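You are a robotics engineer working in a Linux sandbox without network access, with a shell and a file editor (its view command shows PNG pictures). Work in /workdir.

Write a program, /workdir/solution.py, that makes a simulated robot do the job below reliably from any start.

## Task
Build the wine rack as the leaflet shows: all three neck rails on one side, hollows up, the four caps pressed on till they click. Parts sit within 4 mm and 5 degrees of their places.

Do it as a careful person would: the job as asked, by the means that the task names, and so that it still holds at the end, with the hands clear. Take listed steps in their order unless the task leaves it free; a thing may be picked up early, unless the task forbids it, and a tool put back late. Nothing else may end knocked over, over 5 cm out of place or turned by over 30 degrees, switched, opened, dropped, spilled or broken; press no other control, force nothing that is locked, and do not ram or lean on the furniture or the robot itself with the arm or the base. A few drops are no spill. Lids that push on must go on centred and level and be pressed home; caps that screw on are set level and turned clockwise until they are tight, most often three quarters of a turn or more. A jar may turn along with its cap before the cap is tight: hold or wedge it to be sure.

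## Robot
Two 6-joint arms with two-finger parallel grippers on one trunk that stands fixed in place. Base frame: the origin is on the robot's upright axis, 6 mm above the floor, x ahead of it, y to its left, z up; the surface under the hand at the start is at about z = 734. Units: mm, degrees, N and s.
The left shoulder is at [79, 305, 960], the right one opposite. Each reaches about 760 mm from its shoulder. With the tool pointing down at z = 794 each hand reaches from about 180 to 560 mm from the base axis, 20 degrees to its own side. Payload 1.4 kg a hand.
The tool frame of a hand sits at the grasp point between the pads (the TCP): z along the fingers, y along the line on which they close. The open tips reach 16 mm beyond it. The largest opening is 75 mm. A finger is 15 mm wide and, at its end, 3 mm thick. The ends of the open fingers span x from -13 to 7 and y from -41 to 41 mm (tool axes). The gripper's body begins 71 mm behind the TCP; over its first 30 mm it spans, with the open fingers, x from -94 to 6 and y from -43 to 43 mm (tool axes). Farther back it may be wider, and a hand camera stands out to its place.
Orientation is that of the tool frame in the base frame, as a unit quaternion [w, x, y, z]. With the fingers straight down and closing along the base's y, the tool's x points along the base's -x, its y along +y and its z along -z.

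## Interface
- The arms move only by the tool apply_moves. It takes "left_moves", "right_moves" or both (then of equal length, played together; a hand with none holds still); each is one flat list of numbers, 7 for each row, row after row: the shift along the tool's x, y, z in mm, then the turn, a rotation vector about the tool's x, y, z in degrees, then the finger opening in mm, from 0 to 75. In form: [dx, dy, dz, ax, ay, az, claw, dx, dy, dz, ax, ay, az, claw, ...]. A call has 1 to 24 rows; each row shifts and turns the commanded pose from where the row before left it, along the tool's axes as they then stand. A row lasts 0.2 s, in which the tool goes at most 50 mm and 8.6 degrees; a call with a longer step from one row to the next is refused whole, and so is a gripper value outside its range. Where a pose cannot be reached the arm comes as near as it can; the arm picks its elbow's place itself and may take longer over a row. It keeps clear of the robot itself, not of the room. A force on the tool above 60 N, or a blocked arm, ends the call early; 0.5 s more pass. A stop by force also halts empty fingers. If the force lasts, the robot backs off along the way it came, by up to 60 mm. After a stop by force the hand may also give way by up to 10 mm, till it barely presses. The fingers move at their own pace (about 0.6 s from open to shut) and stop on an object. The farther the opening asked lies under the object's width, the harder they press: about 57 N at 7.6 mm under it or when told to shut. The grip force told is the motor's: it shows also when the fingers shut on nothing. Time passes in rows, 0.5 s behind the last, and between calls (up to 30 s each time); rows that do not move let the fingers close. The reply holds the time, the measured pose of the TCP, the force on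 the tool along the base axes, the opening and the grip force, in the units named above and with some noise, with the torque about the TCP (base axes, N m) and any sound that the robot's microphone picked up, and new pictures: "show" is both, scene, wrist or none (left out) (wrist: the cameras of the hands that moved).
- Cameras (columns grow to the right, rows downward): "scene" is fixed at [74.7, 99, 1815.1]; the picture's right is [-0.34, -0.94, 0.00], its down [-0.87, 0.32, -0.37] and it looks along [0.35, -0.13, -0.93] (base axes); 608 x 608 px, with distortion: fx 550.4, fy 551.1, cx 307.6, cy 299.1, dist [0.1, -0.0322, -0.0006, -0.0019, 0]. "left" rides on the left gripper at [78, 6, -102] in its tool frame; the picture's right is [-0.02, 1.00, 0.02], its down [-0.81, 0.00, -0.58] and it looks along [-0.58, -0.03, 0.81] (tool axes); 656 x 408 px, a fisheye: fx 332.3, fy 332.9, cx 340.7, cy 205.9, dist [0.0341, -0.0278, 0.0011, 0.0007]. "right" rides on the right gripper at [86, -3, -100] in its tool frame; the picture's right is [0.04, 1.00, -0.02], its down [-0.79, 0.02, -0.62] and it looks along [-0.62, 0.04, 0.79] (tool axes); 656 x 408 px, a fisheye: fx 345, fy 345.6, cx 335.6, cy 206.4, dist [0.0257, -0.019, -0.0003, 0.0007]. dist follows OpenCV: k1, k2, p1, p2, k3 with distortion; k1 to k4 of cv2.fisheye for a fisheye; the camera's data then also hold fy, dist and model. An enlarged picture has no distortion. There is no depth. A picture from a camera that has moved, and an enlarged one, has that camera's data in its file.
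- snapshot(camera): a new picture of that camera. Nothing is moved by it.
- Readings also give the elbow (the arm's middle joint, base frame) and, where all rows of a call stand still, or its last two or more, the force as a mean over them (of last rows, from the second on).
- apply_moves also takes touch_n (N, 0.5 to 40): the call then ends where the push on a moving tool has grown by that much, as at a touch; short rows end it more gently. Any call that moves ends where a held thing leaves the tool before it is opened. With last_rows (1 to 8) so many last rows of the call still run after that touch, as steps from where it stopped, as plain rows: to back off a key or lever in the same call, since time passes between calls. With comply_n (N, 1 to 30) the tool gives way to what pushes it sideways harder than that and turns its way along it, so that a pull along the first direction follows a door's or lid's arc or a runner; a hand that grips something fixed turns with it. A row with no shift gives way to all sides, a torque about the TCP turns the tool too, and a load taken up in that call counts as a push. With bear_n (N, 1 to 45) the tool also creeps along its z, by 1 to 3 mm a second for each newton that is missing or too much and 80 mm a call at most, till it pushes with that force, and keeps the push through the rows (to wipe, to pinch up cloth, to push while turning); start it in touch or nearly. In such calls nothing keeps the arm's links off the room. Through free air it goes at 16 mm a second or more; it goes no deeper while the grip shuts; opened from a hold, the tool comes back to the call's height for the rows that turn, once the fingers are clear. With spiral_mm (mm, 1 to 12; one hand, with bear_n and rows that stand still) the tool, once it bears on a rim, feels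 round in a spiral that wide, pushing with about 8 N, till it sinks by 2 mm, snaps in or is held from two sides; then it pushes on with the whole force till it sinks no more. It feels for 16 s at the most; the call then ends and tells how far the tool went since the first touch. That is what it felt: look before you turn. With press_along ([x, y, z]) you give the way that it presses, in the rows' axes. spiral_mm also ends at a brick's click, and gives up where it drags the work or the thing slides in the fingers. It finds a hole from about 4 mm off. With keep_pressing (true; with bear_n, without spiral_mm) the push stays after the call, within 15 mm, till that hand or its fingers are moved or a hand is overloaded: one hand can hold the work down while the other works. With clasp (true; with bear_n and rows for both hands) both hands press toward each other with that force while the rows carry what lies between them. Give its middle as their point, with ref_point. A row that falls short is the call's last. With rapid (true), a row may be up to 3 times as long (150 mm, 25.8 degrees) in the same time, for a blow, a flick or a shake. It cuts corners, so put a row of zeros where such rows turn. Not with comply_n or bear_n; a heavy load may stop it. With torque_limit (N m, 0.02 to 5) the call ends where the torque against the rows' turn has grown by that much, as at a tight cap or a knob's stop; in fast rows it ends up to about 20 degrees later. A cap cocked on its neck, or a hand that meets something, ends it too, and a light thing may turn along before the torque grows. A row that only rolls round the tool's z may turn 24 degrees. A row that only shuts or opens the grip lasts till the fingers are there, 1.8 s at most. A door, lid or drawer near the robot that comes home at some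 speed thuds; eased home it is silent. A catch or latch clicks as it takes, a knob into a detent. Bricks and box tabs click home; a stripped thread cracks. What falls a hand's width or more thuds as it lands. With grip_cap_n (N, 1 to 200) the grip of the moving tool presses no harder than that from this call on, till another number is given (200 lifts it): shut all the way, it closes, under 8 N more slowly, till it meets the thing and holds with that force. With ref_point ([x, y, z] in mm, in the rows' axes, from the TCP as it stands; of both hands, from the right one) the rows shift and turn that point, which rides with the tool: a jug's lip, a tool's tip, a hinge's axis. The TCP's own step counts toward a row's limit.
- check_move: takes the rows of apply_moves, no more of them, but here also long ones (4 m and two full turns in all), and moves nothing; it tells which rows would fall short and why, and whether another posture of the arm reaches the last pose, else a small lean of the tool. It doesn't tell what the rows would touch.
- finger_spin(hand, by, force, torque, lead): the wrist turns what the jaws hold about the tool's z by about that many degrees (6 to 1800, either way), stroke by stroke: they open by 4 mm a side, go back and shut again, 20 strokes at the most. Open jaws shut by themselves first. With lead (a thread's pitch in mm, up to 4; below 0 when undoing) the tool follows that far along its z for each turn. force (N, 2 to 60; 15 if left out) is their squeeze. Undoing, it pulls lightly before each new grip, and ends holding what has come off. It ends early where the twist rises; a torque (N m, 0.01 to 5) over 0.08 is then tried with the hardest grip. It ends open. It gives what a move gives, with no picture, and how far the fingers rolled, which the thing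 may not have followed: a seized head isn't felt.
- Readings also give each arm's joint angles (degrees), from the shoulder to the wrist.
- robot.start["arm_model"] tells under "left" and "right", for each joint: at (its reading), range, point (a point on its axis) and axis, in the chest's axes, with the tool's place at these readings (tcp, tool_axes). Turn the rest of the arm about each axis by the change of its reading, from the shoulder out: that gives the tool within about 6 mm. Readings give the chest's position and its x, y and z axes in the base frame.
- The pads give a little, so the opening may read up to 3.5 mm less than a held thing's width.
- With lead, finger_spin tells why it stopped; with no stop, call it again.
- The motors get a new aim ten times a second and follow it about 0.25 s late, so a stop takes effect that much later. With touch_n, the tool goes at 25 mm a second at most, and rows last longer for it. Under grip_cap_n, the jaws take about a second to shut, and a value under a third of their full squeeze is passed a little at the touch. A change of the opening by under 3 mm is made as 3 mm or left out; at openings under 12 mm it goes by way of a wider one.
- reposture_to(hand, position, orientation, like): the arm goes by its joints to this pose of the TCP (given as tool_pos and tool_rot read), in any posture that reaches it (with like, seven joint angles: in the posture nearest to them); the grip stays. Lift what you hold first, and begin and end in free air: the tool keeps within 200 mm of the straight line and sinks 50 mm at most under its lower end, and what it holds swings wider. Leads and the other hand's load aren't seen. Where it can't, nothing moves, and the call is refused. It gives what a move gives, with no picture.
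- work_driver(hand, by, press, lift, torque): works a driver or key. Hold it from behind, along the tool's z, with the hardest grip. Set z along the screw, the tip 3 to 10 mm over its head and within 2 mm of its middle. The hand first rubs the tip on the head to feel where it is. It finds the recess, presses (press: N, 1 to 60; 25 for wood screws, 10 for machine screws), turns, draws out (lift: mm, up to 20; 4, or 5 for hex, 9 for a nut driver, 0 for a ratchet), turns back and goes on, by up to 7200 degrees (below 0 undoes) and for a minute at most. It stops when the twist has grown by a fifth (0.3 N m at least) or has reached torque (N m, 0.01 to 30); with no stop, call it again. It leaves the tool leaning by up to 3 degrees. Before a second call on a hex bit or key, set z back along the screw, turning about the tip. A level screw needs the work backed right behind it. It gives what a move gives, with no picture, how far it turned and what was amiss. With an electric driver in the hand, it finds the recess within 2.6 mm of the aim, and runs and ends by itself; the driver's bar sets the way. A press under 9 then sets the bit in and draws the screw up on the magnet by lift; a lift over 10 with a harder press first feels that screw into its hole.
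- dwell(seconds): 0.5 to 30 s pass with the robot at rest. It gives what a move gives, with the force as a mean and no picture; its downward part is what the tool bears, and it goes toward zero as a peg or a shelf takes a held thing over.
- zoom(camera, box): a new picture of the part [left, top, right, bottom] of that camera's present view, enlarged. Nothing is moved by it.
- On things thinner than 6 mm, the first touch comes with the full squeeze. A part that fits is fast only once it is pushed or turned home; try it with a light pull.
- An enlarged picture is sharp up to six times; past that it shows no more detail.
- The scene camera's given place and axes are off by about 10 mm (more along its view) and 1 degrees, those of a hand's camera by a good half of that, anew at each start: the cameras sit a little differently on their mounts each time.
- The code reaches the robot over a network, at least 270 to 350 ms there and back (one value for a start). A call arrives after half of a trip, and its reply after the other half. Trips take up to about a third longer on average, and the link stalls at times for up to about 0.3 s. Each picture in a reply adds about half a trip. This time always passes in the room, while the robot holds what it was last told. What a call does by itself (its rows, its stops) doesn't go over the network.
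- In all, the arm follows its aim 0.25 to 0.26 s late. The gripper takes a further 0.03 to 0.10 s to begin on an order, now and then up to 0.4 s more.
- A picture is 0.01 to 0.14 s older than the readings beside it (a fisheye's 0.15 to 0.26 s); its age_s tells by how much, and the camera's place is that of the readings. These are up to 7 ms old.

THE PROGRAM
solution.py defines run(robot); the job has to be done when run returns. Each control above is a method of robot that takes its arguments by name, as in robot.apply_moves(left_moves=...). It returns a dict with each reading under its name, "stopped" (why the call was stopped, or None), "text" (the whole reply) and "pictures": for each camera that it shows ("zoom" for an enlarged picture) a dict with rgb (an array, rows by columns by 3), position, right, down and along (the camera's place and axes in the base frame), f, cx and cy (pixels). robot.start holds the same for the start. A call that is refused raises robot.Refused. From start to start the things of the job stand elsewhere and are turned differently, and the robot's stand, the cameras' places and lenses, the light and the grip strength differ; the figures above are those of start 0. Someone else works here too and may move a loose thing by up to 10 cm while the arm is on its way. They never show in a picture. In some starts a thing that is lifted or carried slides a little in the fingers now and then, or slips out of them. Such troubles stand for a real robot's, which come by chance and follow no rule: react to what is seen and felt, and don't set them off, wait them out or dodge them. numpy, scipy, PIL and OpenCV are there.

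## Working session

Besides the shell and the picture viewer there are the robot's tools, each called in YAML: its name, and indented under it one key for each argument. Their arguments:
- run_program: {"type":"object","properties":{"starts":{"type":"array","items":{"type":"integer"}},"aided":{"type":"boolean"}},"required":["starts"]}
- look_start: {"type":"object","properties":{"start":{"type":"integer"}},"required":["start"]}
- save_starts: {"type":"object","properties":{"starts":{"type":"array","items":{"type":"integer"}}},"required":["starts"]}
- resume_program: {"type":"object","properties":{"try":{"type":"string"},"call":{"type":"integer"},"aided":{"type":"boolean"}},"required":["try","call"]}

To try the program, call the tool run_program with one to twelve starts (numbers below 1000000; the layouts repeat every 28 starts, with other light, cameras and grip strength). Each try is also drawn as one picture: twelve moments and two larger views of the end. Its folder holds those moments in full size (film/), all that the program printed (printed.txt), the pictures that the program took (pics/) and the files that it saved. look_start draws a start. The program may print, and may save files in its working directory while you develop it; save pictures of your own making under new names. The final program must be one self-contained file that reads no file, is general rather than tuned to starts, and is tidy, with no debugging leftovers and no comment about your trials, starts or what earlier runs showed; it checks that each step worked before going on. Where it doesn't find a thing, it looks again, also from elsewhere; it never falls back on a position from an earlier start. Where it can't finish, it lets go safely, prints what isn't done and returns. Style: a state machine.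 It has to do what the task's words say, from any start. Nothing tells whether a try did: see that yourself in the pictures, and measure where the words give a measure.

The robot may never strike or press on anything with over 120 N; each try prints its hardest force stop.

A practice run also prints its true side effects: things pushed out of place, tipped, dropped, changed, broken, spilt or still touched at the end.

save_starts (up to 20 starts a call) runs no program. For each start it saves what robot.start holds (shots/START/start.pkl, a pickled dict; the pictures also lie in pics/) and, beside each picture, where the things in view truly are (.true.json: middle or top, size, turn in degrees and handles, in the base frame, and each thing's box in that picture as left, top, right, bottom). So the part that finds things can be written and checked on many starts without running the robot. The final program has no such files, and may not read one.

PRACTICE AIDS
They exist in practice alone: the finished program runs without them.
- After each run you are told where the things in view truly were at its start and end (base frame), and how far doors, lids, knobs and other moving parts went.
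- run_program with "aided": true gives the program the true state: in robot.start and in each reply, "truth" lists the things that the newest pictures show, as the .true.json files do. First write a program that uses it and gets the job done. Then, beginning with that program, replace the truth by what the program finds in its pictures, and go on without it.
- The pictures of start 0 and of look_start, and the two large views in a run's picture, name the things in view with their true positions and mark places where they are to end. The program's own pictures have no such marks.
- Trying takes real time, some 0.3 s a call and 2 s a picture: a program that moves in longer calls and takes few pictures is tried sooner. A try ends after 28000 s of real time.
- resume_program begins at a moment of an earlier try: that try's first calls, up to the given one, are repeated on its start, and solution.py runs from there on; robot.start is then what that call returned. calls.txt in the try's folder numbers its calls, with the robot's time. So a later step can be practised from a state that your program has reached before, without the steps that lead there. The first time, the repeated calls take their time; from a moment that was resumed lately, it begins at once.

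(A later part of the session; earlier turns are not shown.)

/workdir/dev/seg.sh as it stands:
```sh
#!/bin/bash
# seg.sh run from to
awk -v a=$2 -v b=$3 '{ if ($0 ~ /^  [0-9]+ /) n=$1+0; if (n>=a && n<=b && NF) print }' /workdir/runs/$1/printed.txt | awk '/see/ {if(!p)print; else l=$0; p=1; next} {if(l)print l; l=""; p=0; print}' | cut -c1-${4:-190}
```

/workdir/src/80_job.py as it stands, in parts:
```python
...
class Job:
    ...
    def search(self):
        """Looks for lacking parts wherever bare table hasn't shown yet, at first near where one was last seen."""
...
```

```bash
cd /workdir; bash dev/seg.sh 032_start196 640 700 170
```

```text
  640 r3 gap23.4 F[-4.4 -0.5 -2.2] goal[-0.1 -0.0 19.3 0.0 0.1 0.1] 
  641 r3 gap23.4 F[5.5 1.1 2.3] goal[-0.6 -0.1 12.7 0.2 0.4 0.1] 
  642 r3 gap23.4 F[3.3 0.3 1.9] goal[0.4 0.5 14.2 -0.0 -0.0 0.2] 
  643 r2 gap23.4 F[2.9 0.5 1.5] goal[0.4 0.5 14.2 -0.0 -0.0 0.2] 
    see base(2309,0.94)[0.8 -0.2 0.2 0.0 -0.1 0.1] cap(96,0.80)[0.1 -0.1 -0.0 -0.1 -0.6 -0.0] low: s0.9395
  644 r3 gap23.4 F[-0.6 -0.7 -0.1] goal[0.4 -0.1 14.5 -0.3 -0.5 0.2] 
  645 r3 gap23.4 F[2.6 0.5 1.6] goal[-1.2 1.0 12.4 0.2 0.1 -0.3] 
  646 r3 gap23.4 F[-5.4 -0.7 -3.1] goal[-1.9 -1.2 13.9 0.0 -0.0 0.1] 
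  647 r3 gap23.4 F[3.1 0.7 1.7] goal[-1.4 0.8 12.7 0.2 0.1 0.2] 
  648 r3 gap23.4 F[3.9 0.1 2.0] goal[-1.6 1.0 12.5 0.3 0.1 -0.3] 
  649 r5 gap23.4 F[5.4 0.5 2.2] goal[-0.8 -0.1 3.6 0.0 0.1 -0.2] 
PRESS #649 done 17 t2371 
  650 r6 gap23.4 F[-3.2 -0.7 -0.9] goal[-1.6 -0.2 1.5 0.1 0.2 -0.3] 
  651 r6 gap23.4 F[0.3 -0.0 5.1] goal[-1.1 0.0 0.7 0.1 0.3 -0.2] 
  652 r6 gap23.4 F[2.9 0.7 11.5] goal[-1.2 -1.0 -0.1 -0.0 0.3 -0.2] 
  653 r6 gap23.4 F[0.5 0.4 13.8] goal[-0.5 -0.6 -1.9 0.3 0.5 0.1] heard: snap 
  654 r8 gap23.4 F[4.6 0.9 1.0] goal[0.5 -0.3 1.7 -0.2 -0.2 0.2] 
RELEASE #654 done 17 t2457 
  655 r3 gap23.4 F[3.9 0.8 2.5] goal[-1.2 -0.2 0.6 -0.5 -0.7 0.2] 
  656 r4 gap40.4 F[3.2 0.6 1.5] goal[-1.7 0.4 -0.3 -0.5 -0.4 0.2] 
WITHDRAW #656 done 18 t2472 
  657 r5 gap40.4 F[-4.8 -1.1 -2.8] 
  658 r2 gap40.4 F[-3.6 -0.9 -2.2] 
    see base(2238,0.96)[-0.3 0.0 -0.5 0.0 0.0 -0.2] cap(99,0.93)[-0.4 0.1 -0.1 -0.0 -0.0 -0.2] low: s0.9394
CHOOSE #658 done 18 t2475 
REACH #658 done 18 t2476 right cap cost 4 tilt 5 lean 0 at [2.1 -1.8 19.0] from [287.1 45.1 734.4] to seat [279.3 -77.8 989.9]
TROUBLE there is no clear way for the arm ['reach', 'reach_for', 'travel', 'way']
Trouble: there is no clear way for the arm.
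RECOVER #658 done 18 t2483 
  659 l3 gap36.9 F[-0.2 -0.8 -0.3] 
  660 r3 gap40.4 F[5.3 1.2 2.7] grip[252.8 58.1 -297.9 21.7 -14.9 84.0] 
CHOOSE #660 done 18 t2489 
REACH #660 done 18 t2489 right cap cost 6 tilt 5 lean 0 at [2.1 -1.8 19.0] from [287.1 45.1 734.4] to seat [279.3 -77.8 989.9]
TROUBLE there is no clear way for the arm ['reach', 'reach_for', 'travel', 'way']
Trouble: there is no clear way for the arm.
RECOVER #660 done 18 t2494 
  661 l3 gap36.9 F[0.5 -0.5 1.2] 
  662 r4 gap40.4 F[5.5 1.1 2.5] grip[252.6 62.5 -294.5 21.7 -14.8 84.0] 
CHOOSE #662 done 18 t2499 
REACH #662 done 18 t2500 left cap cost 8 tilt -25 lean 0 at [0.3 1.9 19.1] from [287.1 45.1 734.4] to seat [354.1 52.6 989.9]
  663 r22 gap40.4 F[3.4 -1.2 2.4] 
  664 r22 gap40.4 F[1.3 -2.3 1.6] 
  665 l4 gap40.9 F[-0.8 -1.2 -1.4] grip[-188.8 180.9 -356.4 -7.2 -22.1 37.9] 
  666 l24 gap40.9 F[0.8 1.4 3.1] grip[-132.5 7.3 -205.6 4.3 -13.7 19.2] 
  667 l24 gap40.9 F[0.2 0.6 1.8] grip[-1.5 1.6 -51.0 0.0 -0.3 0.5] 
  668 l2 gap40.9 F[0.2 0.1 1.5] grip[-1.5 1.6 -51.0 0.0 -0.3 0.5] 
    see base(901,0.95)[1.2 0.2 -1.2 -0.1 -0.1 0.0] cap(75,0.98)[-0.8 0.6 -0.7 0.2 0.1 -0.0] low: s0.9395
GRASP #668 done 18 t2517 
  669 l4 gap40.9 F[-2.2 1.7 1.9] grip[-0.5 -1.3 -34.5 -0.3 -0.0 -0.1] 
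  670 l3 gap40.9 F[3.4 -0.5 -2.3] grip[-0.5 1.1 -35.4 0.1 0.3 -0.3] 
  671 l2 gap40.9 F[2.4 -0.5 -1.6] grip[-0.5 1.1 -35.4 0.1 0.3 -0.3] 
    see base(799,0.93)[0.2 0.3 0.1 0.0 -0.0 -0.2] cap(82,0.98)[-0.0 -0.3 0.1 -0.0 0.0 -0.0] low: s0.9395
  672 l6 gap40.9 F[-1.7 1.8 1.9] grip[3.3 -1.0 -4.5 0.0 0.3 -0.2] 
  673 l3 gap40.9 F[0.1 0.4 1.1] grip[0.5 -0.6 0.4 -0.1 -0.0 0.1] 
  674 l4 gap23.2 F[-0.3 0.1 -0.1] grip[-0.1 -1.0 0.0 -0.1 -0.0 0.0] 
  675 l4 gap23.2 F[2.3 -1.2 -2.6] goal[-64.3 -18.7 -245.3 0.0 0.1 6.8] 
  676 l2 gap23.2 F[1.6 -1.4 -2.1] goal[-64.3 -18.7 -245.3 0.0 0.1 6.8] 
    see base(731,0.80)[-0.4 -1.4 0.5 0.0 0.1 0.3] cap(85,0.70)[0.1 0.6 0.1 0.3 -0.1 0.0] low: s0.9395
    see base(728,0.74)[-0.3 -1.1 1.0 0.1 0.1 0.3] cap(83,0.86)[0.9 3.0 -3.9 6.2 -1.6 0.0] low: s0.9395
CARRY #676 done 18 t2530 
  677 l23 gap23.2 F[-2.2 -0.4 -3.1] goal[-59.1 26.8 -60.2 3.7 0.1 2.5] 
  678 l23 gap23.2 F[-3.8 1.5 -1.5] goal[0.2 1.5 19.7 0.2 0.3 -0.4] 
  679 l2 gap23.2 F[-2.7 1.1 -1.4] goal[0.2 1.5 19.7 0.2 0.3 -0.4] 
    see base(1301,0.97)[-0.3 2.2 -0.3 0.0 0.0 -0.2] cap(83,0.94)[0.0 0.0 -0.3 -0.2 0.0 0.0] low: s0.9394
INSERT #679 done 18 t2552 
  680 l3 gap23.2 F[4.6 0.0 1.3] goal[0.3 0.1 18.6 -0.2 0.1 0.1] 
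  681 l3 gap23.2 F[3.5 -0.4 0.8] goal[0.3 -0.9 14.9 -0.3 -0.4 -0.0] 
  682 l2 gap23.2 F[-2.7 1.0 -1.0] goal[0.7 -1.1 15.4 -0.3 -0.5 -0.0] 
    see base(1742,0.89)[-0.3 0.0 0.1 -0.1 0.1 -0.1] cap(83,0.86)[-0.0 0.1 -0.1 0.3 0.0 -0.0] low: s0.9394
  683 l3 gap23.2 F[0.2 0.1 0.2] goal[-0.8 -0.1 13.0 0.1 0.1 0.1] 
  684 l5 gap23.2 F[3.6 -0.0 5.3] goal[-1.7 -4.2 9.3 -1.3 0.3 -0.0] 
TROUBLE the cap does not go on ['insert']
Trouble: the cap does not go on.
RECOVER #684 done 18 t2568 
  685 l4 gap23.2 F[-1.9 1.0 0.0] goal[-1.5 -4.8 9.7 -1.9 0.6 -0.4] 
  686 r3 gap40.4 F[0.7 0.6 1.2] 
  687 l6 gap23.2 F[-4.4 1.2 -1.8] goal[-1.7 -5.2 22.2 -1.9 0.7 -0.6] 
  688 l2 gap23.2 F[-3.1 1.0 -1.5] goal[-1.7 -5.3 22.2 -1.9 0.7 -0.6] 
    see base(1921,0.94)[0.3 -0.8 -0.7 -0.1 -0.1 -0.0] cap(84,0.69)[-0.1 -0.1 0.2 -0.3 0.1 -0.0] low: s0.9394
    see base(1915,0.94)[0.3 -0.9 -0.9 -0.1 -0.1 -0.0] cap(84,0.94)[-0.4 -0.6 1.1 -2.1 0.7 -0.1] low: s0.9394
CARRY #688 done 18 t2601 
  689 l18 gap23.2 F[-3.0 1.9 -0.1] goal[33.6 36.4 140.3 3.4 0.4 39.2] 
  690 l17 gap23.2 F[-2.8 1.2 1.8] goal[-0.6 -0.4 9.8 0.0 -0.0 -0.1] 
  691 l2 gap23.2 F[-2.1 0.9 1.2] goal[-0.5 -0.4 9.6 0.1 -0.0 -0.1] 
    see base(304,0.68)[0.2 1.8 0.5 0.0 0.1 0.2] cap(84,0.69)[0.0 0.2 0.2 1.3 -0.2 -0.0] low: s0.9394
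    see base(309,0.75)[-0.2 2.9 0.0 -0.0 0.1 0.3] cap(85,0.85)[-0.2 -0.7 0.6 -3.0 1.1 0.1] low: s0.9395
SET_DOWN #691 done 18 t2618 
  692 l8 gap23.2 F[3.8 -1.8 -2.2] goal[-1.4 -1.1 4.7 -0.4 0.2 -0.2] 
  693 l3 gap23.2 F[2.0 -0.7 -1.0] goal[0.4 0.2 3.6 0.1 -0.1 -0.3] 
  694 l4 gap23.2 F[-0.4 0.0 1.5] goal[-0.6 0.9 -0.2 0.1 -0.1 -0.0] 
RELEASE #694 done 18 t2629 
  695 l3 gap23.2 F[2.2 -2.0 0.8] goal[-2.2 0.6 -0.7 0.1 -0.1 -0.2] 
  696 l4 gap40.2 F[0.1 -0.5 -0.1] goal[-2.6 0.9 -0.6 0.1 -0.2 -0.1] 
WITHDRAW #696 done 18 t2632 
  697 l5 gap40.2 F[-0.6 -0.5 -1.4] grip[0.8 -0.5 -19.1 0.7 -3.2 0.5] 
  698 l2 gap40.2 F[-0.2 -0.6 -1.7] grip[0.8 -0.5 -19.1 0.7 -3.3 0.5] 
    see base(356,0.44)[-0.3 -0.3 0.2 0.0 0.1 0.0] cap(88,0.81)[0.3 0.3 -0.2 0.1 -0.1 0.0] low: b0(356,0.44) s0.9395
    see base(347,0.34)[-0.6 -4.0 -0.3 -0.0 0.1 0.2] cap(88,0.81)[0.3 0.3 -0.4 0.1 -0.0 -0.0] low: b0(347,0.34) b3(206,0.35) s0.9395
CHOOSE #698 done 18 t2635 
REACH #698 done 18 t2636 right cap cost 4 tilt 30 lean 0 at [-1.1 -6.2 19.4] from [221.5 -131.1 734.4] to seat [278.2 -79.0 989.9]
  699 l22 gap40.2 F[3.2 -0.3 1.6] 
  700 l21 gap40.2 F[2.3 0.8 1.5] 
```

```bash
cd /workdir; cat src/40_world.py
```

```text
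# ---------------------------------------------------------------- the estimate of the world

TABLE_HEIGHT = 735.
SCALE, TABLE = 0, 1

# What is unknown about each arm, with its spread before any picture is taken.
ARM_UNKNOWNS = {
    'offset': [1.8, 1.2, 2, 3.5, 3, 2.7],       # of each joint's reading
    'sag': [.1, .3, .6, .8],                    # of joints 2 to 5, degrees for each N m
    'play': [.11],                              # of joint 1, which no weight holds to one side
    'trim': [20, 12, 10, .5, .8, 1.3],          # a rigid motion that makes up for these at the fingertips
    'limit': [1.],                              # of what the trim may ask of a joint, round TRIM_LIMIT
    'tool': [.7, .7, 1, .3, .3, 0],
    'mount': [5, 5, 8, .6, .6, .6],             # of the camera
    'drift': [.4, .4, .4, .08, .08, .08],       # whatever else changes with the posture
}
TRIM_LIMIT = 8.5
FADING = {'play': 40, 'drift': 200}             # mm of travel after which these are new
ON_TABLE = np.array([1, 1, 0, 0, 0, .5])    # how a thing can shift on the table
IN_FINGERS = np.array([1, .1, 1, .2, 1.5, .2])      # and how between the pads


@dataclass(eq=False)
class Part:
    kind: str
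    states: slice
    holder: object = 'table'    # 'table', the side of a hand, or the base
    anchor: np.ndarray = None   # the pose in the holder's frame, which the states correct
    troubles: int = 0
    detours: int = 0


@dataclass
class Outline:
    """The edge pieces that a picture should show, one row for each."""
    owner: np.ndarray       # index of the part; the fingers come last
    uv: np.ndarray
    direction: np.ndarray
    length: np.ndarray      # pixels
    zoom: np.ndarray        # pixels for each mm
    bounding: np.ndarray
    jacobian: np.ndarray    # of uv by the states

    @property
    def normal(self):
        return self.direction[:, ::-1] * (-1, 1)

    @property
    def across(self):
        """How far each state moves each piece across itself."""
        return np.einsum('ni,nij->nj', self.normal, self.jacobian)


class World:
    """Kalman filter over the kit's scale, the table's height, the arms' errors and the parts' poses."""

    def __init__(self, readings):
        self.x, self.cov = np.zeros(0), np.zeros((0, 0))
        self.extend([.05, 12])
        self.arm = {side: {name: self.extend(spread) for name, spread in ARM_UNKNOWNS.items()} for side in SIDES}
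        self.readings, self.mounts, self.table_redness, self.parts = dict(readings), {}, {}, []
        self.random = np.random.default_rng(0)
        for side, x, z in itertools.product(SIDES, (300, 450), (790, 950)):     # straight ahead, the tips read true
            tool, J = self.hand_frame(side, tool_pose(x, FOOT[side][1], z))
            self.correct((inv(adjoint(tool)) @ J)[:3], np.zeros(3), 2.5)

    def extend(self, spread):
        n = len(self.x)
        self.x, self.cov = np.r_[self.x, np.zeros(len(spread))], np.pad(self.cov, (0, len(spread)))
        self.cov[n:, n:] = np.diag(np.square(spread))
        return slice(n, len(self.x))

    def correct(self, J, errors, noise):
        gain = self.cov @ J.T @ inv(J @ self.cov @ J.T + noise ** 2 * np.eye(len(J)))
        self.x, self.cov = self.x + gain @ errors, self.cov - gain @ J @ self.cov

    @property
    def scale(self):
        return 1 + self.x[SCALE]

    @property
    def table(self):
        return TABLE_HEIGHT + self.x[TABLE]

    def moved(self, side, reading):
        """Takes a hand's new reading; errors that belong to the old posture fade."""
        step = untwist(inv(self.readings[side]) @ reading)
        self.readings[side] = reading
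        for name, travel in FADING.items():
            states, keep = self.arm[side][name], np.exp(-(norm(step[:3]) + 3 * norm(step[3:])) / travel)
            self.x[states] *= keep
            self.cov[states] *= keep
            self.cov[:, states] *= keep
            self.cov[states, states] += np.diag(np.square(ARM_UNKNOWNS[name])) * (1 - keep ** 2)

    def joint_errors(self, side, q, x):
        """What to add to the joints' readings q, by the states x. Either may be a stack."""
        arm, links = self.arm[side], links_at(side, q)
        trim = np.linalg.solve(joint_screws(links), adjoint(shift(*FOOT[side])) @ x[..., arm['trim'], None])[..., 0]
        excess = np.abs(trim).max(-1, keepdims=True) / (TRIM_LIMIT + x[..., arm['limit']])
        errors = x[..., arm['offset']] + trim / np.maximum(excess, 1)
        errors[..., :1] += x[..., arm['play']]
        errors[..., 1:5] += x[..., arm['sag']] * weight_torques(links)
        return errors

    def tool_error(self, side):
        return twist(self.x[self.arm[side]['tool']] + self.x[self.arm[side]['drift']])

    def links(self, side, q):
        """Where the joints and the tool truly are when the joints read q."""
        links = links_at(side, q + self.joint_errors(side, q, self.x))
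        return links[:6] + [links[6] @ self.tool_error(side)]

    def joints(self, side, poses):
        """What the joints read when the tool is truly at these poses."""
        q = joints_for(side, poses @ inv(self.tool_error(side)))
        near = joint_room(q) > -20
        true = q[near]
        for _ in range(4):
            q[near] = true - self.joint_errors(side, q[near], self.x)
        return q

    def hand_frame(self, side, reading):
        """The true pose of a tool that reads so, and its screw for each state."""
        arm, q = self.arm[side], joints_for(side, reading)
        links, errors = self.links(side, q), self.joint_errors(side, q, self.x + np.eye(len(self.x)) / 1000)
        J = joint_screws(links) @ (errors - errors[SCALE]).T * 1000
        J[:, arm['tool']] = J[:, arm['drift']] = adjoint(links[6])
        return links[6], J

    def hand(self, side):
        return self.hand_frame(side, self.readings[side])[0]

    def mount(self, side):
        return self.mounts[side] @ twist(self.x[self.arm[side]['mount']])

    def part_frame(self, part):
        """The pose of a part, and its screw for each state."""
        anchor = part.anchor
        if part.holder == 'table':
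            T, J = shift(z=self.table), np.zeros((6, len(self.x)))
            J[2, TABLE] = 1
        elif part.holder in SIDES:
            T, J = self.hand_frame(part.holder, self.readings[part.holder])
        else:
            T, J = self.part_frame(part.holder)
            J[:3, SCALE] += T[:3, :3] @ anchor[:3, 3]
            anchor = scaled(anchor, self.scale)
        T = T @ anchor @ twist(self.x[part.states])
        J[:, part.states] = adjoint(T)
        return T, J

    def pose(self, part):
        return self.part_frame(part)[0]

    def add(self, kind, pose, spread):
        part = Part(kind, self.extend([0] * 6))
        self.parts.append(part)
        self.lay(part, pose, spread)
        return part

    def lay(self, part, pose, spread):
        self.attach(part, 'table', shift(z=-self.table) @ pose)
        self.loosen(part, spread)

    def attach(self, part, holder, anchor):
        part.holder, part.anchor = holder, anchor
        self.x[part.states] = self.cov[part.states] = self.cov[:, part.states] = 0

    def loosen(self, part, spread, frame=None):
        """The part may have moved by this spread: along the base's axes, or in the given frame."""
        pose = self.pose(part)
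        A = inv(adjoint(pose)) @ adjoint(shift(*pose[:3, 3]) if frame is None else frame) * spread
        self.cov[part.states, part.states] += A @ A.T

    def fuse(self, part, twin):
        """Takes two estimates of one part to be the same."""
        for noise in (5, .1):
            (A, by_part), (B, by_twin) = self.part_frame(part), self.part_frame(twin)
            errors = untwist(inv(A) @ B @ turn('z', 180 * (A[:3, 0] @ B[:3, 0] < 0)))
            self.correct(inv(adjoint(A)) @ (by_part - by_twin), errors, noise)

    def grip(self, part):
        """The pose of the tool that holds a part, in the part's frame."""
        return inv(part.anchor @ twist(self.x[part.states]))

    def resting(self, but=None):
        """The kind and the pose of each part that is not in a hand."""
        return [(part.kind, self.pose(part)) for part in self.parts if part is not but and part.holder not in SIDES]

    def distance(self, points, things, limit=80.):
        """How far the points are from the nearest of these things, up to a limit."""
        flat = points.reshape(-1, 3)
        distance, (x, y, z) = np.full(len(flat), limit), flat.T.copy()
        for kind, pose in things:
            box = carry(pose, SHAPES[kind].box * self.scale)
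            low, high = box.min(0) - limit, box.max(0) + limit
            near = np.flatnonzero((x > low[0]) & (x < high[0]) & (y > low[1]) & (y < high[1]) & (z < high[2]))
            local = carry(inv(pose), flat[near]) / self.scale
            for solid in SHAPES[kind].solids:
                distance[near] = np.minimum(distance[near], solid.distance(local) * self.scale)
        return distance.reshape(points.shape[:-1])

    def hidden(self, eye, points):
        hidden = hidden_by([SHELF], eye - SHELF_PLACE, points - SHELF_PLACE)
        for part in self.parts:
            into = inv(self.pose(part))
            hidden |= hidden_by(SHAPES[part.kind].solids, carry(into, eye) / self.scale, carry(into, points) / self.scale)
        return hidden

    def outline(self, view):
        """Puts the view at its estimated pose and lists the edges that it should show.

        While no part is known these are the fingers' edges, which tell where the camera sits.
        """
        hand, by_hand = self.hand_frame(view.side, view.reading)
        view.pose = hand @ self.mount(view.side)
        eye, by_camera = view.pose[:3, 3], by_hand.copy()
        by_camera[:, self.arm[view.side]['mount']] = adjoint(view.pose)
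        bodies = [(SHAPES[part.kind].edges, self.scale, *self.part_frame(part)) for part in self.parts]
        if not bodies:
            bodies.append((finger_edges(view.gap), 1, hand, by_hand))
        rows = []
        for index, (edges, scale, T, _) in enumerate(bodies):
            shown, bounding = visible_pieces(edges, carry(inv(T), eye) / scale, view.focal[0])
            arm, piece = np.moveaxis(edges[shown, :2] @ T[:3, :3].T, 1, 0)
            rows.append(np.c_[np.full(len(arm), index), bounding[shown], T[:3, 3] + scale * arm, scale * piece,
                              arm * (index < len(self.parts))])
        rows = np.concatenate(rows)
        pale = np.array([part.kind != 'cap' for part in self.parts] + [False])[rows[:, 0].astype(int)]
        rows[pale, 4] = np.maximum(rows[pale, 4], self.table + 1)     # their feet are lost in their shadows
        keep = view.lookup(view.open, view.project(rows[:, 2:5]))
        keep[keep] = ~self.hidden(eye, rows[keep, 2:5])
        rows = rows[keep | (rows[:, 0] == len(self.parts))]
        owner, points = rows[:, 0].astype(int), rows[:, 2:5]
        uv = view.project(points)
        by_point = np.stack([view.project(points + .01 * axis) - uv for axis in (X, Y, Z)], -1) * 100
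        piece = (by_point @ rows[:, 5:8, None])[..., 0]
        by_screw = np.concatenate([by_point, np.cross(points[:, None], by_point)], -1)
        jacobian = np.zeros((len(uv), 2, len(self.x)))
        for index, body in enumerate(bodies):
            jacobian[owner == index] = by_screw[owner == index] @ (body[3] - by_camera)
        jacobian[..., SCALE] += (by_point @ rows[:, 8:11, None])[..., 0]
        return Outline(owner, uv, unit(piece), norm(piece), view.focal[0] / norm(points - eye), rows[:, 1] > 0, jacobian)

    def rough_fit(self, view, outline):
        """Searches the likely states for those that lay the outline on edges of the picture."""
        values, vectors = np.linalg.eigh(self.cov)
        root = vectors * np.sqrt(np.maximum(values, 0))
        weight = outline.length * (.3 + outline.bounding)
        weight /= np.sqrt(np.bincount(outline.owner, weight))[outline.owner]
        weight /= weight.sum()
        shares, sizes, modes = np.linalg.svd(outline.across @ root * np.sqrt(weight)[:, None], full_matrices=False)
        telling = shares ** 2 @ (sizes ** 2 / (sizes ** 2 + .3))
        pieces = self.random.choice(len(weight), 300, p=(weight + telling / telling.sum()) / 2)
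        root = root @ modes[:12].T
        motions, best = np.concatenate(outline.jacobian[pieces] @ root), np.zeros_like(root[:1])
        for width in (1.3, .7, .4, .25, .15, .08):
            tries = np.r_[best, self.random.normal(self.random.choice(best, 800), width)]
            uv = outline.uv[pieces] + (tries @ motions.T).reshape(len(tries), -1, 2)
            score = view.edge_support(uv, outline.direction[pieces], True).mean(1) - .002 * (tries ** 2).sum(1)
            best = tries[np.argsort(-score)[:20]]
        self.x = self.x + root @ best[0]

    def prepare(self, view):
        """Tells a view where it was taken, and which pixels show the hand and the bare table."""
        view.pose = self.hand_frame(view.side, view.reading)[0] @ self.mount(view.side)
        view.mask_hand(self.mount(view.side))
        view.bare = ndimage.binary_erosion(view.redness() < self.table_redness[view.side])

    def observe(self, view, doubt=0):
        """Fits the states to a picture, with so many times more drift than usual. Gives its agreement."""
        self.moved(view.side, view.reading)
        drift = self.arm[view.side]['drift']
        self.cov[drift, drift] += np.diag(np.square(ARM_UNKNOWNS['drift'])) * doubt ** 2
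        prior, information, blur = self.x.copy(), np.zeros_like(self.cov), None
        for final in (2, .8, .6, .6):
            outline = self.outline(view)
            if len(outline.uv) < 4:
                break
            if blur is None:
                spread = np.sqrt(((outline.jacobian[::3] @ self.cov) * outline.jacobian[::3]).sum((1, 2)))
                blur = np.clip(np.percentile(spread, 98) * .7, 1, view.focal[0] / 100)
                if blur > view.focal[0] / 140:
                    self.rough_fit(view, outline)
                    outline = self.outline(view)
            information = self.settle(view, outline, prior, blur, min(blur, final))
            blur = min(blur, final)
        self.cov = np.linalg.solve(np.eye(len(prior)) + self.cov @ information, self.cov)
        self.cov = (self.cov + self.cov.T) / 2
        return self.agreement(view)

    def track(self, view, parts):
        """Observes a view, letting these parts have shifted ever farther till they fit. Gives their shares."""
        self.moved(view.side, view.reading)
        prior, fits, unsure = (self.x, self.cov), [], parts
        for doubt, times in enumerate((.7, 4, 12, 12)):
            self.x, self.cov = (values.copy() for values in prior)
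            for part in parts:
                spread, frame = (IN_FINGERS, self.hand(part.holder)) if part.holder in SIDES else (ON_TABLE, None)
                if not isinstance(part.holder, Part):
                    self.loosen(part, spread * (times if part in unsure else .7), frame)
            agreement = self.observe(view, min(doubt, 2))
            shares = np.array([agreement[part][1] for part in parts])
            fits.append((shares.sum() - .05 * doubt, self.x, self.cov, shares))
            if min(shares) > .75:
                break
            if not doubt:
                unsure = list(itertools.compress(parts, shares <= .75))
        _, self.x, self.cov, shares = max(fits, key=lambda fit: fit[0])
        return shares

    def settle(self, view, outline, prior, first_blur, last_blur):
        """Draws the outline onto the edges near it, ever more choosily. Gives the information gained."""
        offset, trust = view.edges_across(outline.uv, outline.direction, round(2.5 * first_blur + 1))
        J = outline.across
        used = np.flatnonzero(J.any(0))
        J, start, link = J[:, used], self.x[used], self.cov[:, used]
        worth = np.minimum(outline.length, 12) * (.5 + .5 * outline.bounding) / 5
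        worth /= np.sqrt(1 + np.bincount(outline.owner, worth) / 100)[outline.owner]
        for blur in np.geomspace(first_blur, last_blur, 6):
            near = trust * np.exp(-.5 * ((offset - (J @ (self.x[used] - start))[:, None]) / blur) ** 2)
            total = near.sum(1) + 1e-9
            weight = worth * total / (total + .25) * min(1, 1.5 / blur) ** 2
            H = J.T @ (J * weight[:, None])
            pull = J.T @ (weight * (near * offset).sum(1) / total) + H @ (start - prior[used])
            self.x = prior + link @ np.linalg.solve(np.eye(len(used)) + H @ link[used], pull)
        information = np.zeros_like(self.cov)
        information[np.ix_(used, used)] = H
        return information

    def agreement(self, view):
        """For each part, with all that it carries: the pixels of outline that should show, and the share that does.

        The share is that along the part's worst axis, as the sides of a bar say nothing about its ends.
        """
        outline = self.outline(view)
        if not len(outline.uv):
            return {part: (0, 0) for part in self.parts}
        offset, trust = view.edges_across(outline.uv, outline.direction, 3)
        found = ((np.abs(offset).T < np.maximum(1.3, .5 * outline.zoom)) & (trust.T > .1 + .1 * outline.bounding)).any(0)
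        weight, agreement = outline.length * (.5 + .5 * outline.bounding), {}
        for part in self.parts:
            motions = unit(np.swapaxes(outline.jacobian[..., part.states][..., :3], 1, 2))
            facing = weight[:, None] * (motions * outline.normal[:, None]).sum(2) ** 2
            agreement[part] = facing.sum(0).max(), ((found @ facing + 8) / (facing.sum(0) + 10)).min()
        return agreement
```

```bash
cd /workdir; cat dev/rt.py; cat dev/sumr.sh; sed -n 1,200p src/30_view.py
```

```text
# tools for runs made with the debug tail
from tools import *
import glob,soldbg,sol
from PIL import Image
np.set_printoptions(suppress=True,precision=2,linewidth=200,floatmode='maxprec')
def rec(run):
    st,R=pickle.load(open(f'/workdir/runs/{run}/rec.pkl','rb'));return {r[0]:r for r in R}
def ck(run,n):
    f=[f for f in sorted(glob.glob(f'/workdir/runs/{run}/ck*.pkl')) if int(f.split('/ck')[1][:4])<=n][-1]
    class U(pickle.Unpickler):
        def persistent_load(s,name): return getattr(sol,name)
    job=Job.__new__(Job);job.__dict__=U(open(f,'rb')).load()
    job.planner.room=Room.__new__(Room);job.planner.room.__dict__=pickle.loads(soldbg._zl.decompress(open(f'/workdir/runs/{run}/room.pkl','rb').read()))
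    return job
def getview(run,R,n,off=0):
    r=R[n][3];side=list(r['pictures'])[0]
    fs=sorted(glob.glob(f'/workdir/runs/{run}/pics/*.png'),key=lambda f:int(f.split('/')[-1].split('_')[0]));ks=[k for k in R if R[k][3]['pictures']]
    f=fs[ks.index(n)-len(ks)];assert side in f
    return View(side,{**r['pictures'][side],'rgb':np.array(Image.open(f).convert('RGB'))},r)
def show(run,ns,z=1.2,cols=2,off=0):
    R=rec(run);ims=[]
    for n in ns:
        n,c=n if isinstance(n,tuple) else (n,n)
        w=ck(run,c).world;v=getview(run,R,n,off);w.readings[v.side]=v.reading;w.prepare(v);ims.append(draw(w,v,z))
    mont(ims,'/workdir/v/a.png',cols,1,ns)
def raw(f):
    class U(pickle.Unpickler):
        def persistent_load(s,name): return getattr(sol,name)
    return U(open(f,'rb')).load()
def cks(run,state): return [(int(f.split('/ck')[1][:4]),f) for f in sorted(glob.glob(f'/workdir/runs/{run}/ck*_{state}.pkl'))]
def runs(p): return [r.split('/')[-1] for r in sorted(glob.glob(f'/workdir/runs/{p}*'))]
def drawf(w,v,z=1.5,box=None):
    o=w.outline(v);off,tr=v.edges_across(o.uv,o.direction,3);f=((np.abs(off)<1.3)&(tr>.2)).any(1)
    im=drawo(v.rgb,o.uv[f],o.direction[f],z)
    for u in o.uv[~f]: cv2.circle(im,tuple(((u+.5)*z).astype(int)),2,(255,0,0),-1)
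    return im if box is None else np.ascontiguousarray(im[int(box[1]*z):int(box[3]*z),int(box[0]*z):int(box[2]*z)])
def refit(run,n,c=None):
    R=rec(run);j=ck(run,c or n-1);w=j.world;v=getview(run,R,n);w.moved(v.side,v.reading);w.prepare(v);w.loosen(j.base,ON_TABLE);w.observe(v);return w,v,j
def resurvey(run):
    st,R=pickle.load(open(f'/workdir/runs/{run}/rec.pkl','rb'));R={r[0]:r for r in R}
    w=World({s:read_pose(st,s) for s in SIDES});V=[getview(run,R,n) for n in R if n<=37 and R[n][3]['pictures']]
    calibrate_cameras(w,V);base=find_base(w,V)
    if not base: return None,None,R
    room=find_parts(w,V)
    for v in V: w.observe(v)
    for s in SIDES: w.moved(s,read_pose(R[37][3],s))
    return w,room,R
def gauge(w,run):
    T,s=truth(int(run.split('start')[1]))
    P=np.array([places_of(w,k).mean(0) for k in (RAILS,('base',),UPRIGHTS)]);Q=np.array([np.mean([t[:2,3] for k,t in T if k in ks],0) for ks in (RAILS,('base',),UPRIGHTS)])
    p,q=(P-P.mean(0))@[1,1j],(Q-Q.mean(0))@[1,1j];a=np.degrees(np.angle((q*p.conj()).sum()))
    return np.r_[Q.mean(0)-P.mean(0),T[0][1][2,3]+.8-w.table,a]
#!/bin/bash
for d in /workdir/runs/$1*; do echo "== $(basename $d) snaps $(grep -c snap $d/printed.txt) $(grep -E '^END|rack is built|Not fitted' $d/printed.txt | tr '\n' ' ')"; grep -E '^[A-Z_]+ #|TROUBLE|CRASH|thud' $d/printed.txt | grep -B1 -E 'TROUBLE|CRASH|^SEARCH|^FIND_RACK|thud' | grep -v '^--' | cut -c1-${2:-150} | head -${3:-30}; done
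# ---------------------------------------------------------------- pictures

def read_pose(reply, side):
    T = shift(*reply[side + '_tool_pos'])
    T[:3, :3] = Rotation.from_quat(np.roll(reply[side + '_tool_rot'], -1)).as_matrix()
    return T


class View:
    """A picture of a hand camera, with the hand's readings at that time."""

    def __init__(self, side, picture, reply):
        self.side, self.rgb = side, picture['rgb']
        self.reading, self.gap = read_pose(reply, side), reply[side + '_finger_gap']
        self.focal = np.array([picture['f'], picture.get('fy', picture['f'])])
        self.centre = np.array([picture['cx'], picture['cy']])
        self.size = np.array(self.rgb.shape[1::-1])
        self.fisheye = np.r_[picture['dist'][::-1], 1] if picture.get('model') == 'fisheye' else None
        self.pose = shift(*picture['position'])
        self.pose[:3, :3] = Rotation.from_matrix(
            np.c_[picture['right'], picture['down'], picture['along']]).as_matrix()
        self.grain = np.percentile(norm(np.diff(cv2.GaussianBlur(self.rgb.astype(np.float32), (0, 0), 1), axis=1)), 40)
        self.open = np.ones(self.rgb.shape[:2], bool)
        self.bare = None

    def pixels(self, points):
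        """Where points of the camera's frame show in the picture."""
        if self.fisheye is None:
            return points[..., :2] / np.maximum(points[..., 2:], 1) * self.focal + self.centre
        r = norm(points[..., :2]) + 1e-9
        angle = np.minimum(np.arctan2(r, points[..., 2]), 1.5)
        stretch = angle * np.polyval(self.fisheye, angle ** 2) / r
        return points[..., :2] * stretch[..., None] * self.focal + self.centre

    def project(self, points):
        return self.pixels(carry(inv(self.pose), points))

    def lookup(self, image, uv, *layer):
        """Values of a map over the picture at the pixels uv; zero outside."""
        inside = ((uv >= 0) & (uv <= self.size - 1)).all(-1)
        i = np.clip(uv + .5, 0, self.size - 1).astype(int)
        return image[(*layer, i[..., 1], i[..., 0])] * inside

    def mask_hand(self, mount):
        """Closes the pixels that show the hand itself or lie outside the lens."""
        closed = np.zeros(self.open.shape, np.uint8)
        half = max(45, self.gap / 2 + 27)
        pieces = [np.transpose(grid((6, -90), (-half, half), (-62, -95)))]
        for sign in (-1, 1):
            corners = finger_corners(sign, self.gap)
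            pieces += [corners[i:i + 2].reshape(-1, 3) for i in range(len(FINGER) - 1)]
        for corners in pieces:
            points = np.linspace(corners[:, None], corners[None], 5).reshape(-1, 3)
            uv = np.clip(self.pixels(carry(inv(mount), points)), -2e4, 2e4)
            cv2.fillConvexPoly(closed, cv2.convexHull(uv.round().astype(np.int32)), 1)
        if self.fisheye is not None:
            regions, _ = ndimage.label(self.rgb.max(2) < 6)
            closed[np.isin(regions, regions[[0, 0, -1, -1], [0, -1, 0, -1]]) & (regions > 0)] = 1
        self.open = cv2.distanceTransform(1 - closed, cv2.DIST_L2, 3) > self.focal[0] / 85
        self.open[:3] = self.open[-3:] = self.open[:, :3] = self.open[:, -3:] = False

    def colour(self):
        """Brightness and two colour differences, weighted for finding edges. Shadows are lifted as the grain allows."""
        rgb, lift = self.rgb.astype(np.float32), 1 / float(np.clip(self.grain, .45, 1)) - 1
        r, g, b = np.moveaxis(rgb + lift * 30 * np.tanh(rgb / 30), 2, 0)
        return np.dstack([.35 * r + .5 * g + .15 * b, 1.5 * (r - g), .7 * (g - b)])

    def redness(self):
        smooth = cv2.GaussianBlur(self.rgb.astype(np.float32), (0, 0), .8) + 6
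        return np.log(smooth[..., 0] / smooth[..., 1])

    @cached_property
    def edge_maps(self):
        """How well each pixel lies on an edge of each of 8 directions: sharp, and smeared."""
        smooth = cv2.GaussianBlur(self.colour(), (0, 0), .7)
        gx, gy = cv2.Sobel(smooth, -1, 1, 0) / 8, cv2.Sobel(smooth, -1, 0, 1) / 8
        xx, xy, yy = (gx * gx).sum(2), (gx * gy).sum(2), (gy * gy).sum(2)
        sharp, smeared, width = [], [], max(2, self.focal[0] / 250)
        for c, s in turn('z', np.arange(8) * 22.5)[:, :2, 0].astype(np.float32):
            along = np.abs(c * c * xx + 2 * c * s * xy + s * s * yy)
            edge = np.maximum(np.sqrt(np.abs(xx + yy - along)) - 1.5 * np.sqrt(along), 0) ** 2
            edge = (255 * edge / (edge + 16)).astype(np.uint8) * self.open
            sharp.append(edge)
            smeared.append(cv2.GaussianBlur(cv2.dilate(cv2.blur(edge, (2, 2)), np.ones((5, 5))), (0, 0), width))
        return np.array(sharp), np.array(smeared)

    def edge_support(self, uv, direction, smeared=False):
        layer = np.round(np.arctan2(direction[..., 1], direction[..., 0]) * 8 / np.pi).astype(int) % 8
        return self.lookup(self.edge_maps[smeared], uv, layer) / 255

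    def edges_across(self, uv, direction, reach, keep=5):
        """The clearest edges on a line across each outline piece: offsets, and trust from 0 to 1."""
        normal = direction[:, ::-1] * (-1, 1)
        steps = np.arange(-reach - 2, reach + 2.1, .5)
        line = uv[:, None] + steps[:, None] * normal[:, None]
        spacing, colour = max(1, self.focal[0] / 500), self.colour()
        profile = np.mean([cv2.remap(colour, (line + k * spacing * direction[:, None]).astype(np.float32), None,
                                     cv2.INTER_CUBIC, borderMode=cv2.BORDER_REPLICATE) for k in range(-2, 3)], 0)
        slope = 2 * norm(ndimage.gaussian_filter1d(profile, 1.4, axis=1, order=1))
        before, here, after = slope[:, 3:-5], slope[:, 4:-4], slope[:, 5:-3]
        peak = (here > before) & (here >= after) & (here > 1.5)
        offset = steps[4:-4] + peak * .25 * (before - after) / np.minimum(before - 2 * here + after, -1e-6)
        best = np.argsort(-(peak * here), axis=1)[:, :keep]
        trust = peak * here ** 2 / (here ** 2 + 20)
        return np.take_along_axis(offset, best, 1), np.take_along_axis(trust, best, 1)


def visible_pieces(edges, eyes, focal):
    """Which edge pieces show from each eye (in the shape's frame), and which of them bound it."""
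    a, b = (eyes @ edges[:, k].T - (edges[:, 0] * edges[:, k]).sum(1) for k in (2, 3))
    bounding = a * b < 0
    return bounding | (np.minimum(a, b) * focal > 2.5 * (eyes ** 2).sum(-1)[..., None]), bounding


def hidden_by(solids, eye, points):
    """Which points lie behind the solids, all in the solids' frame."""
    rays, reach = unit(eye - points) + 1e-9, norm(eye - points)
    return np.any([solid.hides(points, rays, reach) for solid in solids], 0)
```

```bash
cd /workdir; cat > dev/t60.py <<'EOF'
import re,glob,sys,numpy as np
for d in sorted(glob.glob(f'/workdir/runs/{sys.argv[1]}*')):
    L=[l for l in open(d+'/printed.txt').read().split('\n') if l.strip()]
    cur=None;out=[]
    for i,l in enumerate(L):
        if l.startswith('REACH'): cur=(' cap ' in l); tilt=re.search(r'tilt (-?\d+)',l).group(1); side=l.split()[5][0]; big=[]
        if cur and 'see' in l and ' cap(' in l:
            m=re.search(r' cap\((\d+),([\d.]+)\)\[([^\]]*)\]',l);v=np.array(m.group(3).split(),float);sh=m.group(2)
            if st in('GRASP','CARRY','INSERT') and 'goal' in last: big.append((v,sh))
        if re.match(r'[A-Z_]+ #',l): st=l.split()[0]
        if re.match(r'  \d+ ',l): last=l
        if cur and (l.startswith('PRESS') or l.startswith('TROUBLE the cap does not go')):
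            g=np.array(re.search(r'goal\[([^\]]*)\]',last).group(1).split(),float);F=re.search(r'F\[([^\]]*)\]',last).group(1).split()[2]
            tot=sum(v for v,s in big)
            j=i+1;n=0
            while re.match(r'  \d+ ',L[j]): j+=1;n+=1
            print(d[-3:],last.split()[0],side,'tilt',tilt,'moved',np.round(tot[:5],1).tolist(),'sh',big[0][1],big[-1][1],'end',g[:3].tolist(),'Fz',F,'steps',n,'MISS' if l[0]=='T' else '', 'NOCLICK' if 'click' in L[j] else '')
            out.append(1)
            if len(out)>6: break
EOF
python dev/t60.py 032
```

```text
196 616 r tilt 40 moved [-0.4, 0.1, 0.7, -0.1, -0.0] sh 0.92 0.93 end [-1.4, 0.8, 2.6] Fz 2.2 steps 5  
196 649 r tilt 25 moved [0.5, -0.2, 0.3, -0.2, -1.4] sh 0.82 0.80 end [-0.8, -0.1, 3.6] Fz 2.2 steps 5  
196 684 l tilt -25 moved [2.2, 7.1, -8.6, 8.7, -2.7] sh 0.70 0.86 end [-1.7, -4.2, 9.3] Fz 5.3 steps 0 MISS 
196 722 r tilt 30 moved [0.1, -0.3, 0.3, 1.1, -0.3] sh 0.94 0.95 end [0.1, 0.6, 3.1] Fz -1.1 steps 5  
196 751 r tilt 35 moved [1.3, -0.5, 0.3, 0.0, 0.0] sh 0.95 0.88 end [0.2, 0.4, 3.7] Fz 1.9 steps 5  
197 646 r tilt 40 moved [-0.5, -1.0, -0.1, -0.6, 0.4] sh 0.93 0.93 end [0.3, 0.5, 4.6] Fz 2.1 steps 5  
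197 675 r tilt 30 moved [1.3, 0.1, -0.3, 0.1, -7.0] sh 0.87 0.90 end [-0.9, -0.5, 3.4] Fz 1.5 steps 5  
197 712 r tilt 20 moved [-0.4, -1.2, 1.0, 3.1, -1.8] sh 0.86 0.83 end [-1.3, 0.2, 4.5] Fz 0.9 steps 15  NOCLICK
197 740 r tilt 20 moved [-0.5, -1.3, 1.1, 3.1, -1.7] sh 0.86 0.95 end [0.4, -0.8, 5.7] Fz 1.7 steps 15  NOCLICK
197 766 r tilt 20 moved [-0.6, -1.9, 1.5, 3.1, -2.2] sh 0.86 0.95 end [-0.3, -0.2, 4.2] Fz 2.0 steps 14  
197 814 r tilt 20 moved [-0.3, -0.3, 0.1, 0.3, -1.0] sh 0.84 0.83 end [-1.4, -0.8, 5.4] Fz 1.3 steps 17  NOCLICK
197 843 r tilt 20 moved [-1.3, -0.6, 0.4, -0.7, 1.5] sh 0.84 0.88 end [3.0, 0.1, 8.8] Fz 6.8 steps 0 MISS 
198 657 l tilt 40 moved [-0.2, 0.3, 0.3, -0.0, 0.0] sh 0.93 0.93 end [-0.7, 0.7, 3.1] Fz 3.1 steps 5  
198 695 r tilt 30 moved [0.1, -0.2, 1.0, 0.0, -0.7] sh 0.94 0.87 end [-2.4, -1.2, 5.4] Fz 3.2 steps 6  
198 729 r tilt 35 moved [0.0, 0.2, 0.4, -0.2, 0.0] sh 0.94 0.94 end [0.6, -1.0, 5.6] Fz 2.2 steps 5  
198 761 r tilt 20 moved [-0.4, 0.4, 0.4, -0.3, -0.2] sh 0.84 0.96 end [-0.5, 2.0, 4.5] Fz 3.2 steps 5  
199 619 l tilt 20 moved [0.3, 0.2, 0.8, -1.1, 1.2] sh 0.87 0.76 end [0.9, -0.1, 4.3] Fz 1.7 steps 4  
199 654 r tilt 25 moved [0.1, 0.0, 0.4, 0.1, -0.4] sh 0.94 0.87 end [-0.2, -1.1, 4.1] Fz -1.0 steps 5  
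199 682 r tilt -10 moved [-0.2, -3.8, -3.8, -2.1, -0.4] sh 0.94 0.68 end [-0.4, -2.0, 3.4] Fz 2.7 steps 5  
199 716 r tilt 30 moved [-0.4, 0.1, 0.1, 0.0, 0.0] sh 0.94 0.94 end [-0.4, 0.5, 4.5] Fz 2.1 steps 5  
201 666 r tilt 25 moved [0.0, -0.0, 0.2, 0.2, -0.2] sh 0.76 0.96 end [-0.0, -0.6, 6.7] Fz 2.7 steps 3  
201 694 r tilt 35 moved [-0.6, -0.2, 0.5, 0.1, -0.1] sh 0.94 0.96 end [-0.8, 0.5, 3.9] Fz 3.4 steps 2  
201 730 l tilt 35 moved [-0.4, 0.6, 0.3, 0.3, 0.1] sh 0.94 0.96 end [-1.3, 0.6, 4.4] Fz 2.3 steps 3  
203 769 r tilt 30 moved [0.1, 0.0, 0.0, 0.0, -0.4] sh 0.95 0.86 end [-0.7, -0.4, 6.2] Fz 2.6 steps 6  
203 804 l tilt 30 moved [0.1, 1.0, 0.0, -0.0, 0.1] sh 0.95 0.95 end [0.7, 0.2, 5.0] Fz 1.4 steps 6  
203 835 r tilt 20 moved [2.4, 4.5, -3.0, 4.3, -2.3] sh 0.69 0.75 end [0.3, 1.4, 8.8] Fz 7.8 steps 17  NOCLICK
203 897 r tilt 20 moved [0.2, -0.2, 0.1, -0.3, -0.6] sh 0.83 0.82 end [-0.1, 0.4, 5.7] Fz 2.7 steps 6  
203 925 r tilt 35 moved [0.1, 0.2, -0.1, 0.4, -0.3] sh 0.94 0.94 end [-0.3, -0.1, 5.8] Fz 2.7 steps 6  
204 812 r tilt 25 moved [0.1, 0.7, 0.2, -1.0, 0.3] sh 0.96 0.76 end [0.8, 1.5, 4.7] Fz -0.6 steps 3  
204 843 l tilt 40 moved [0.6, 0.4, 0.2, 0.2, -0.2] sh 0.93 0.93 end [0.5, 0.0, 5.7] Fz 1.7 steps 2  
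204 874 r tilt 30 moved [0.8, 0.5, 1.0, 0.2, -0.2] sh 0.95 0.95 end [-1.0, -1.0, 6.6] Fz 0.8 steps 3  
204 903 l tilt 25 moved [0.1, 0.2, 1.3, -0.3, -0.1] sh 0.82 0.92 end [-0.3, 1.7, 4.8] Fz 2.6 steps 2  
205 637 l tilt 35 moved [-0.3, 0.6, 0.2, 0.4, 0.2] sh 0.93 0.79 end [0.2, 1.7, 4.8] Fz 2.4 steps 6  
205 668 l tilt 25 moved [-1.1, 0.9, 0.4, 0.0, 0.0] sh 0.95 0.92 end [0.3, 0.1, 6.5] Fz 0.7 steps 6  
205 703 r tilt 25 moved [-0.2, 1.2, 0.3, 0.5, 0.0] sh 0.94 0.86 end [1.0, 1.2, 6.6] Fz 1.5 steps 6  
205 734 r tilt 40 moved [-1.1, -0.4, 0.5, 0.0, 0.0] sh 0.93 0.93 end [-1.0, -0.3, 4.0] Fz 2.8 steps 6  
```

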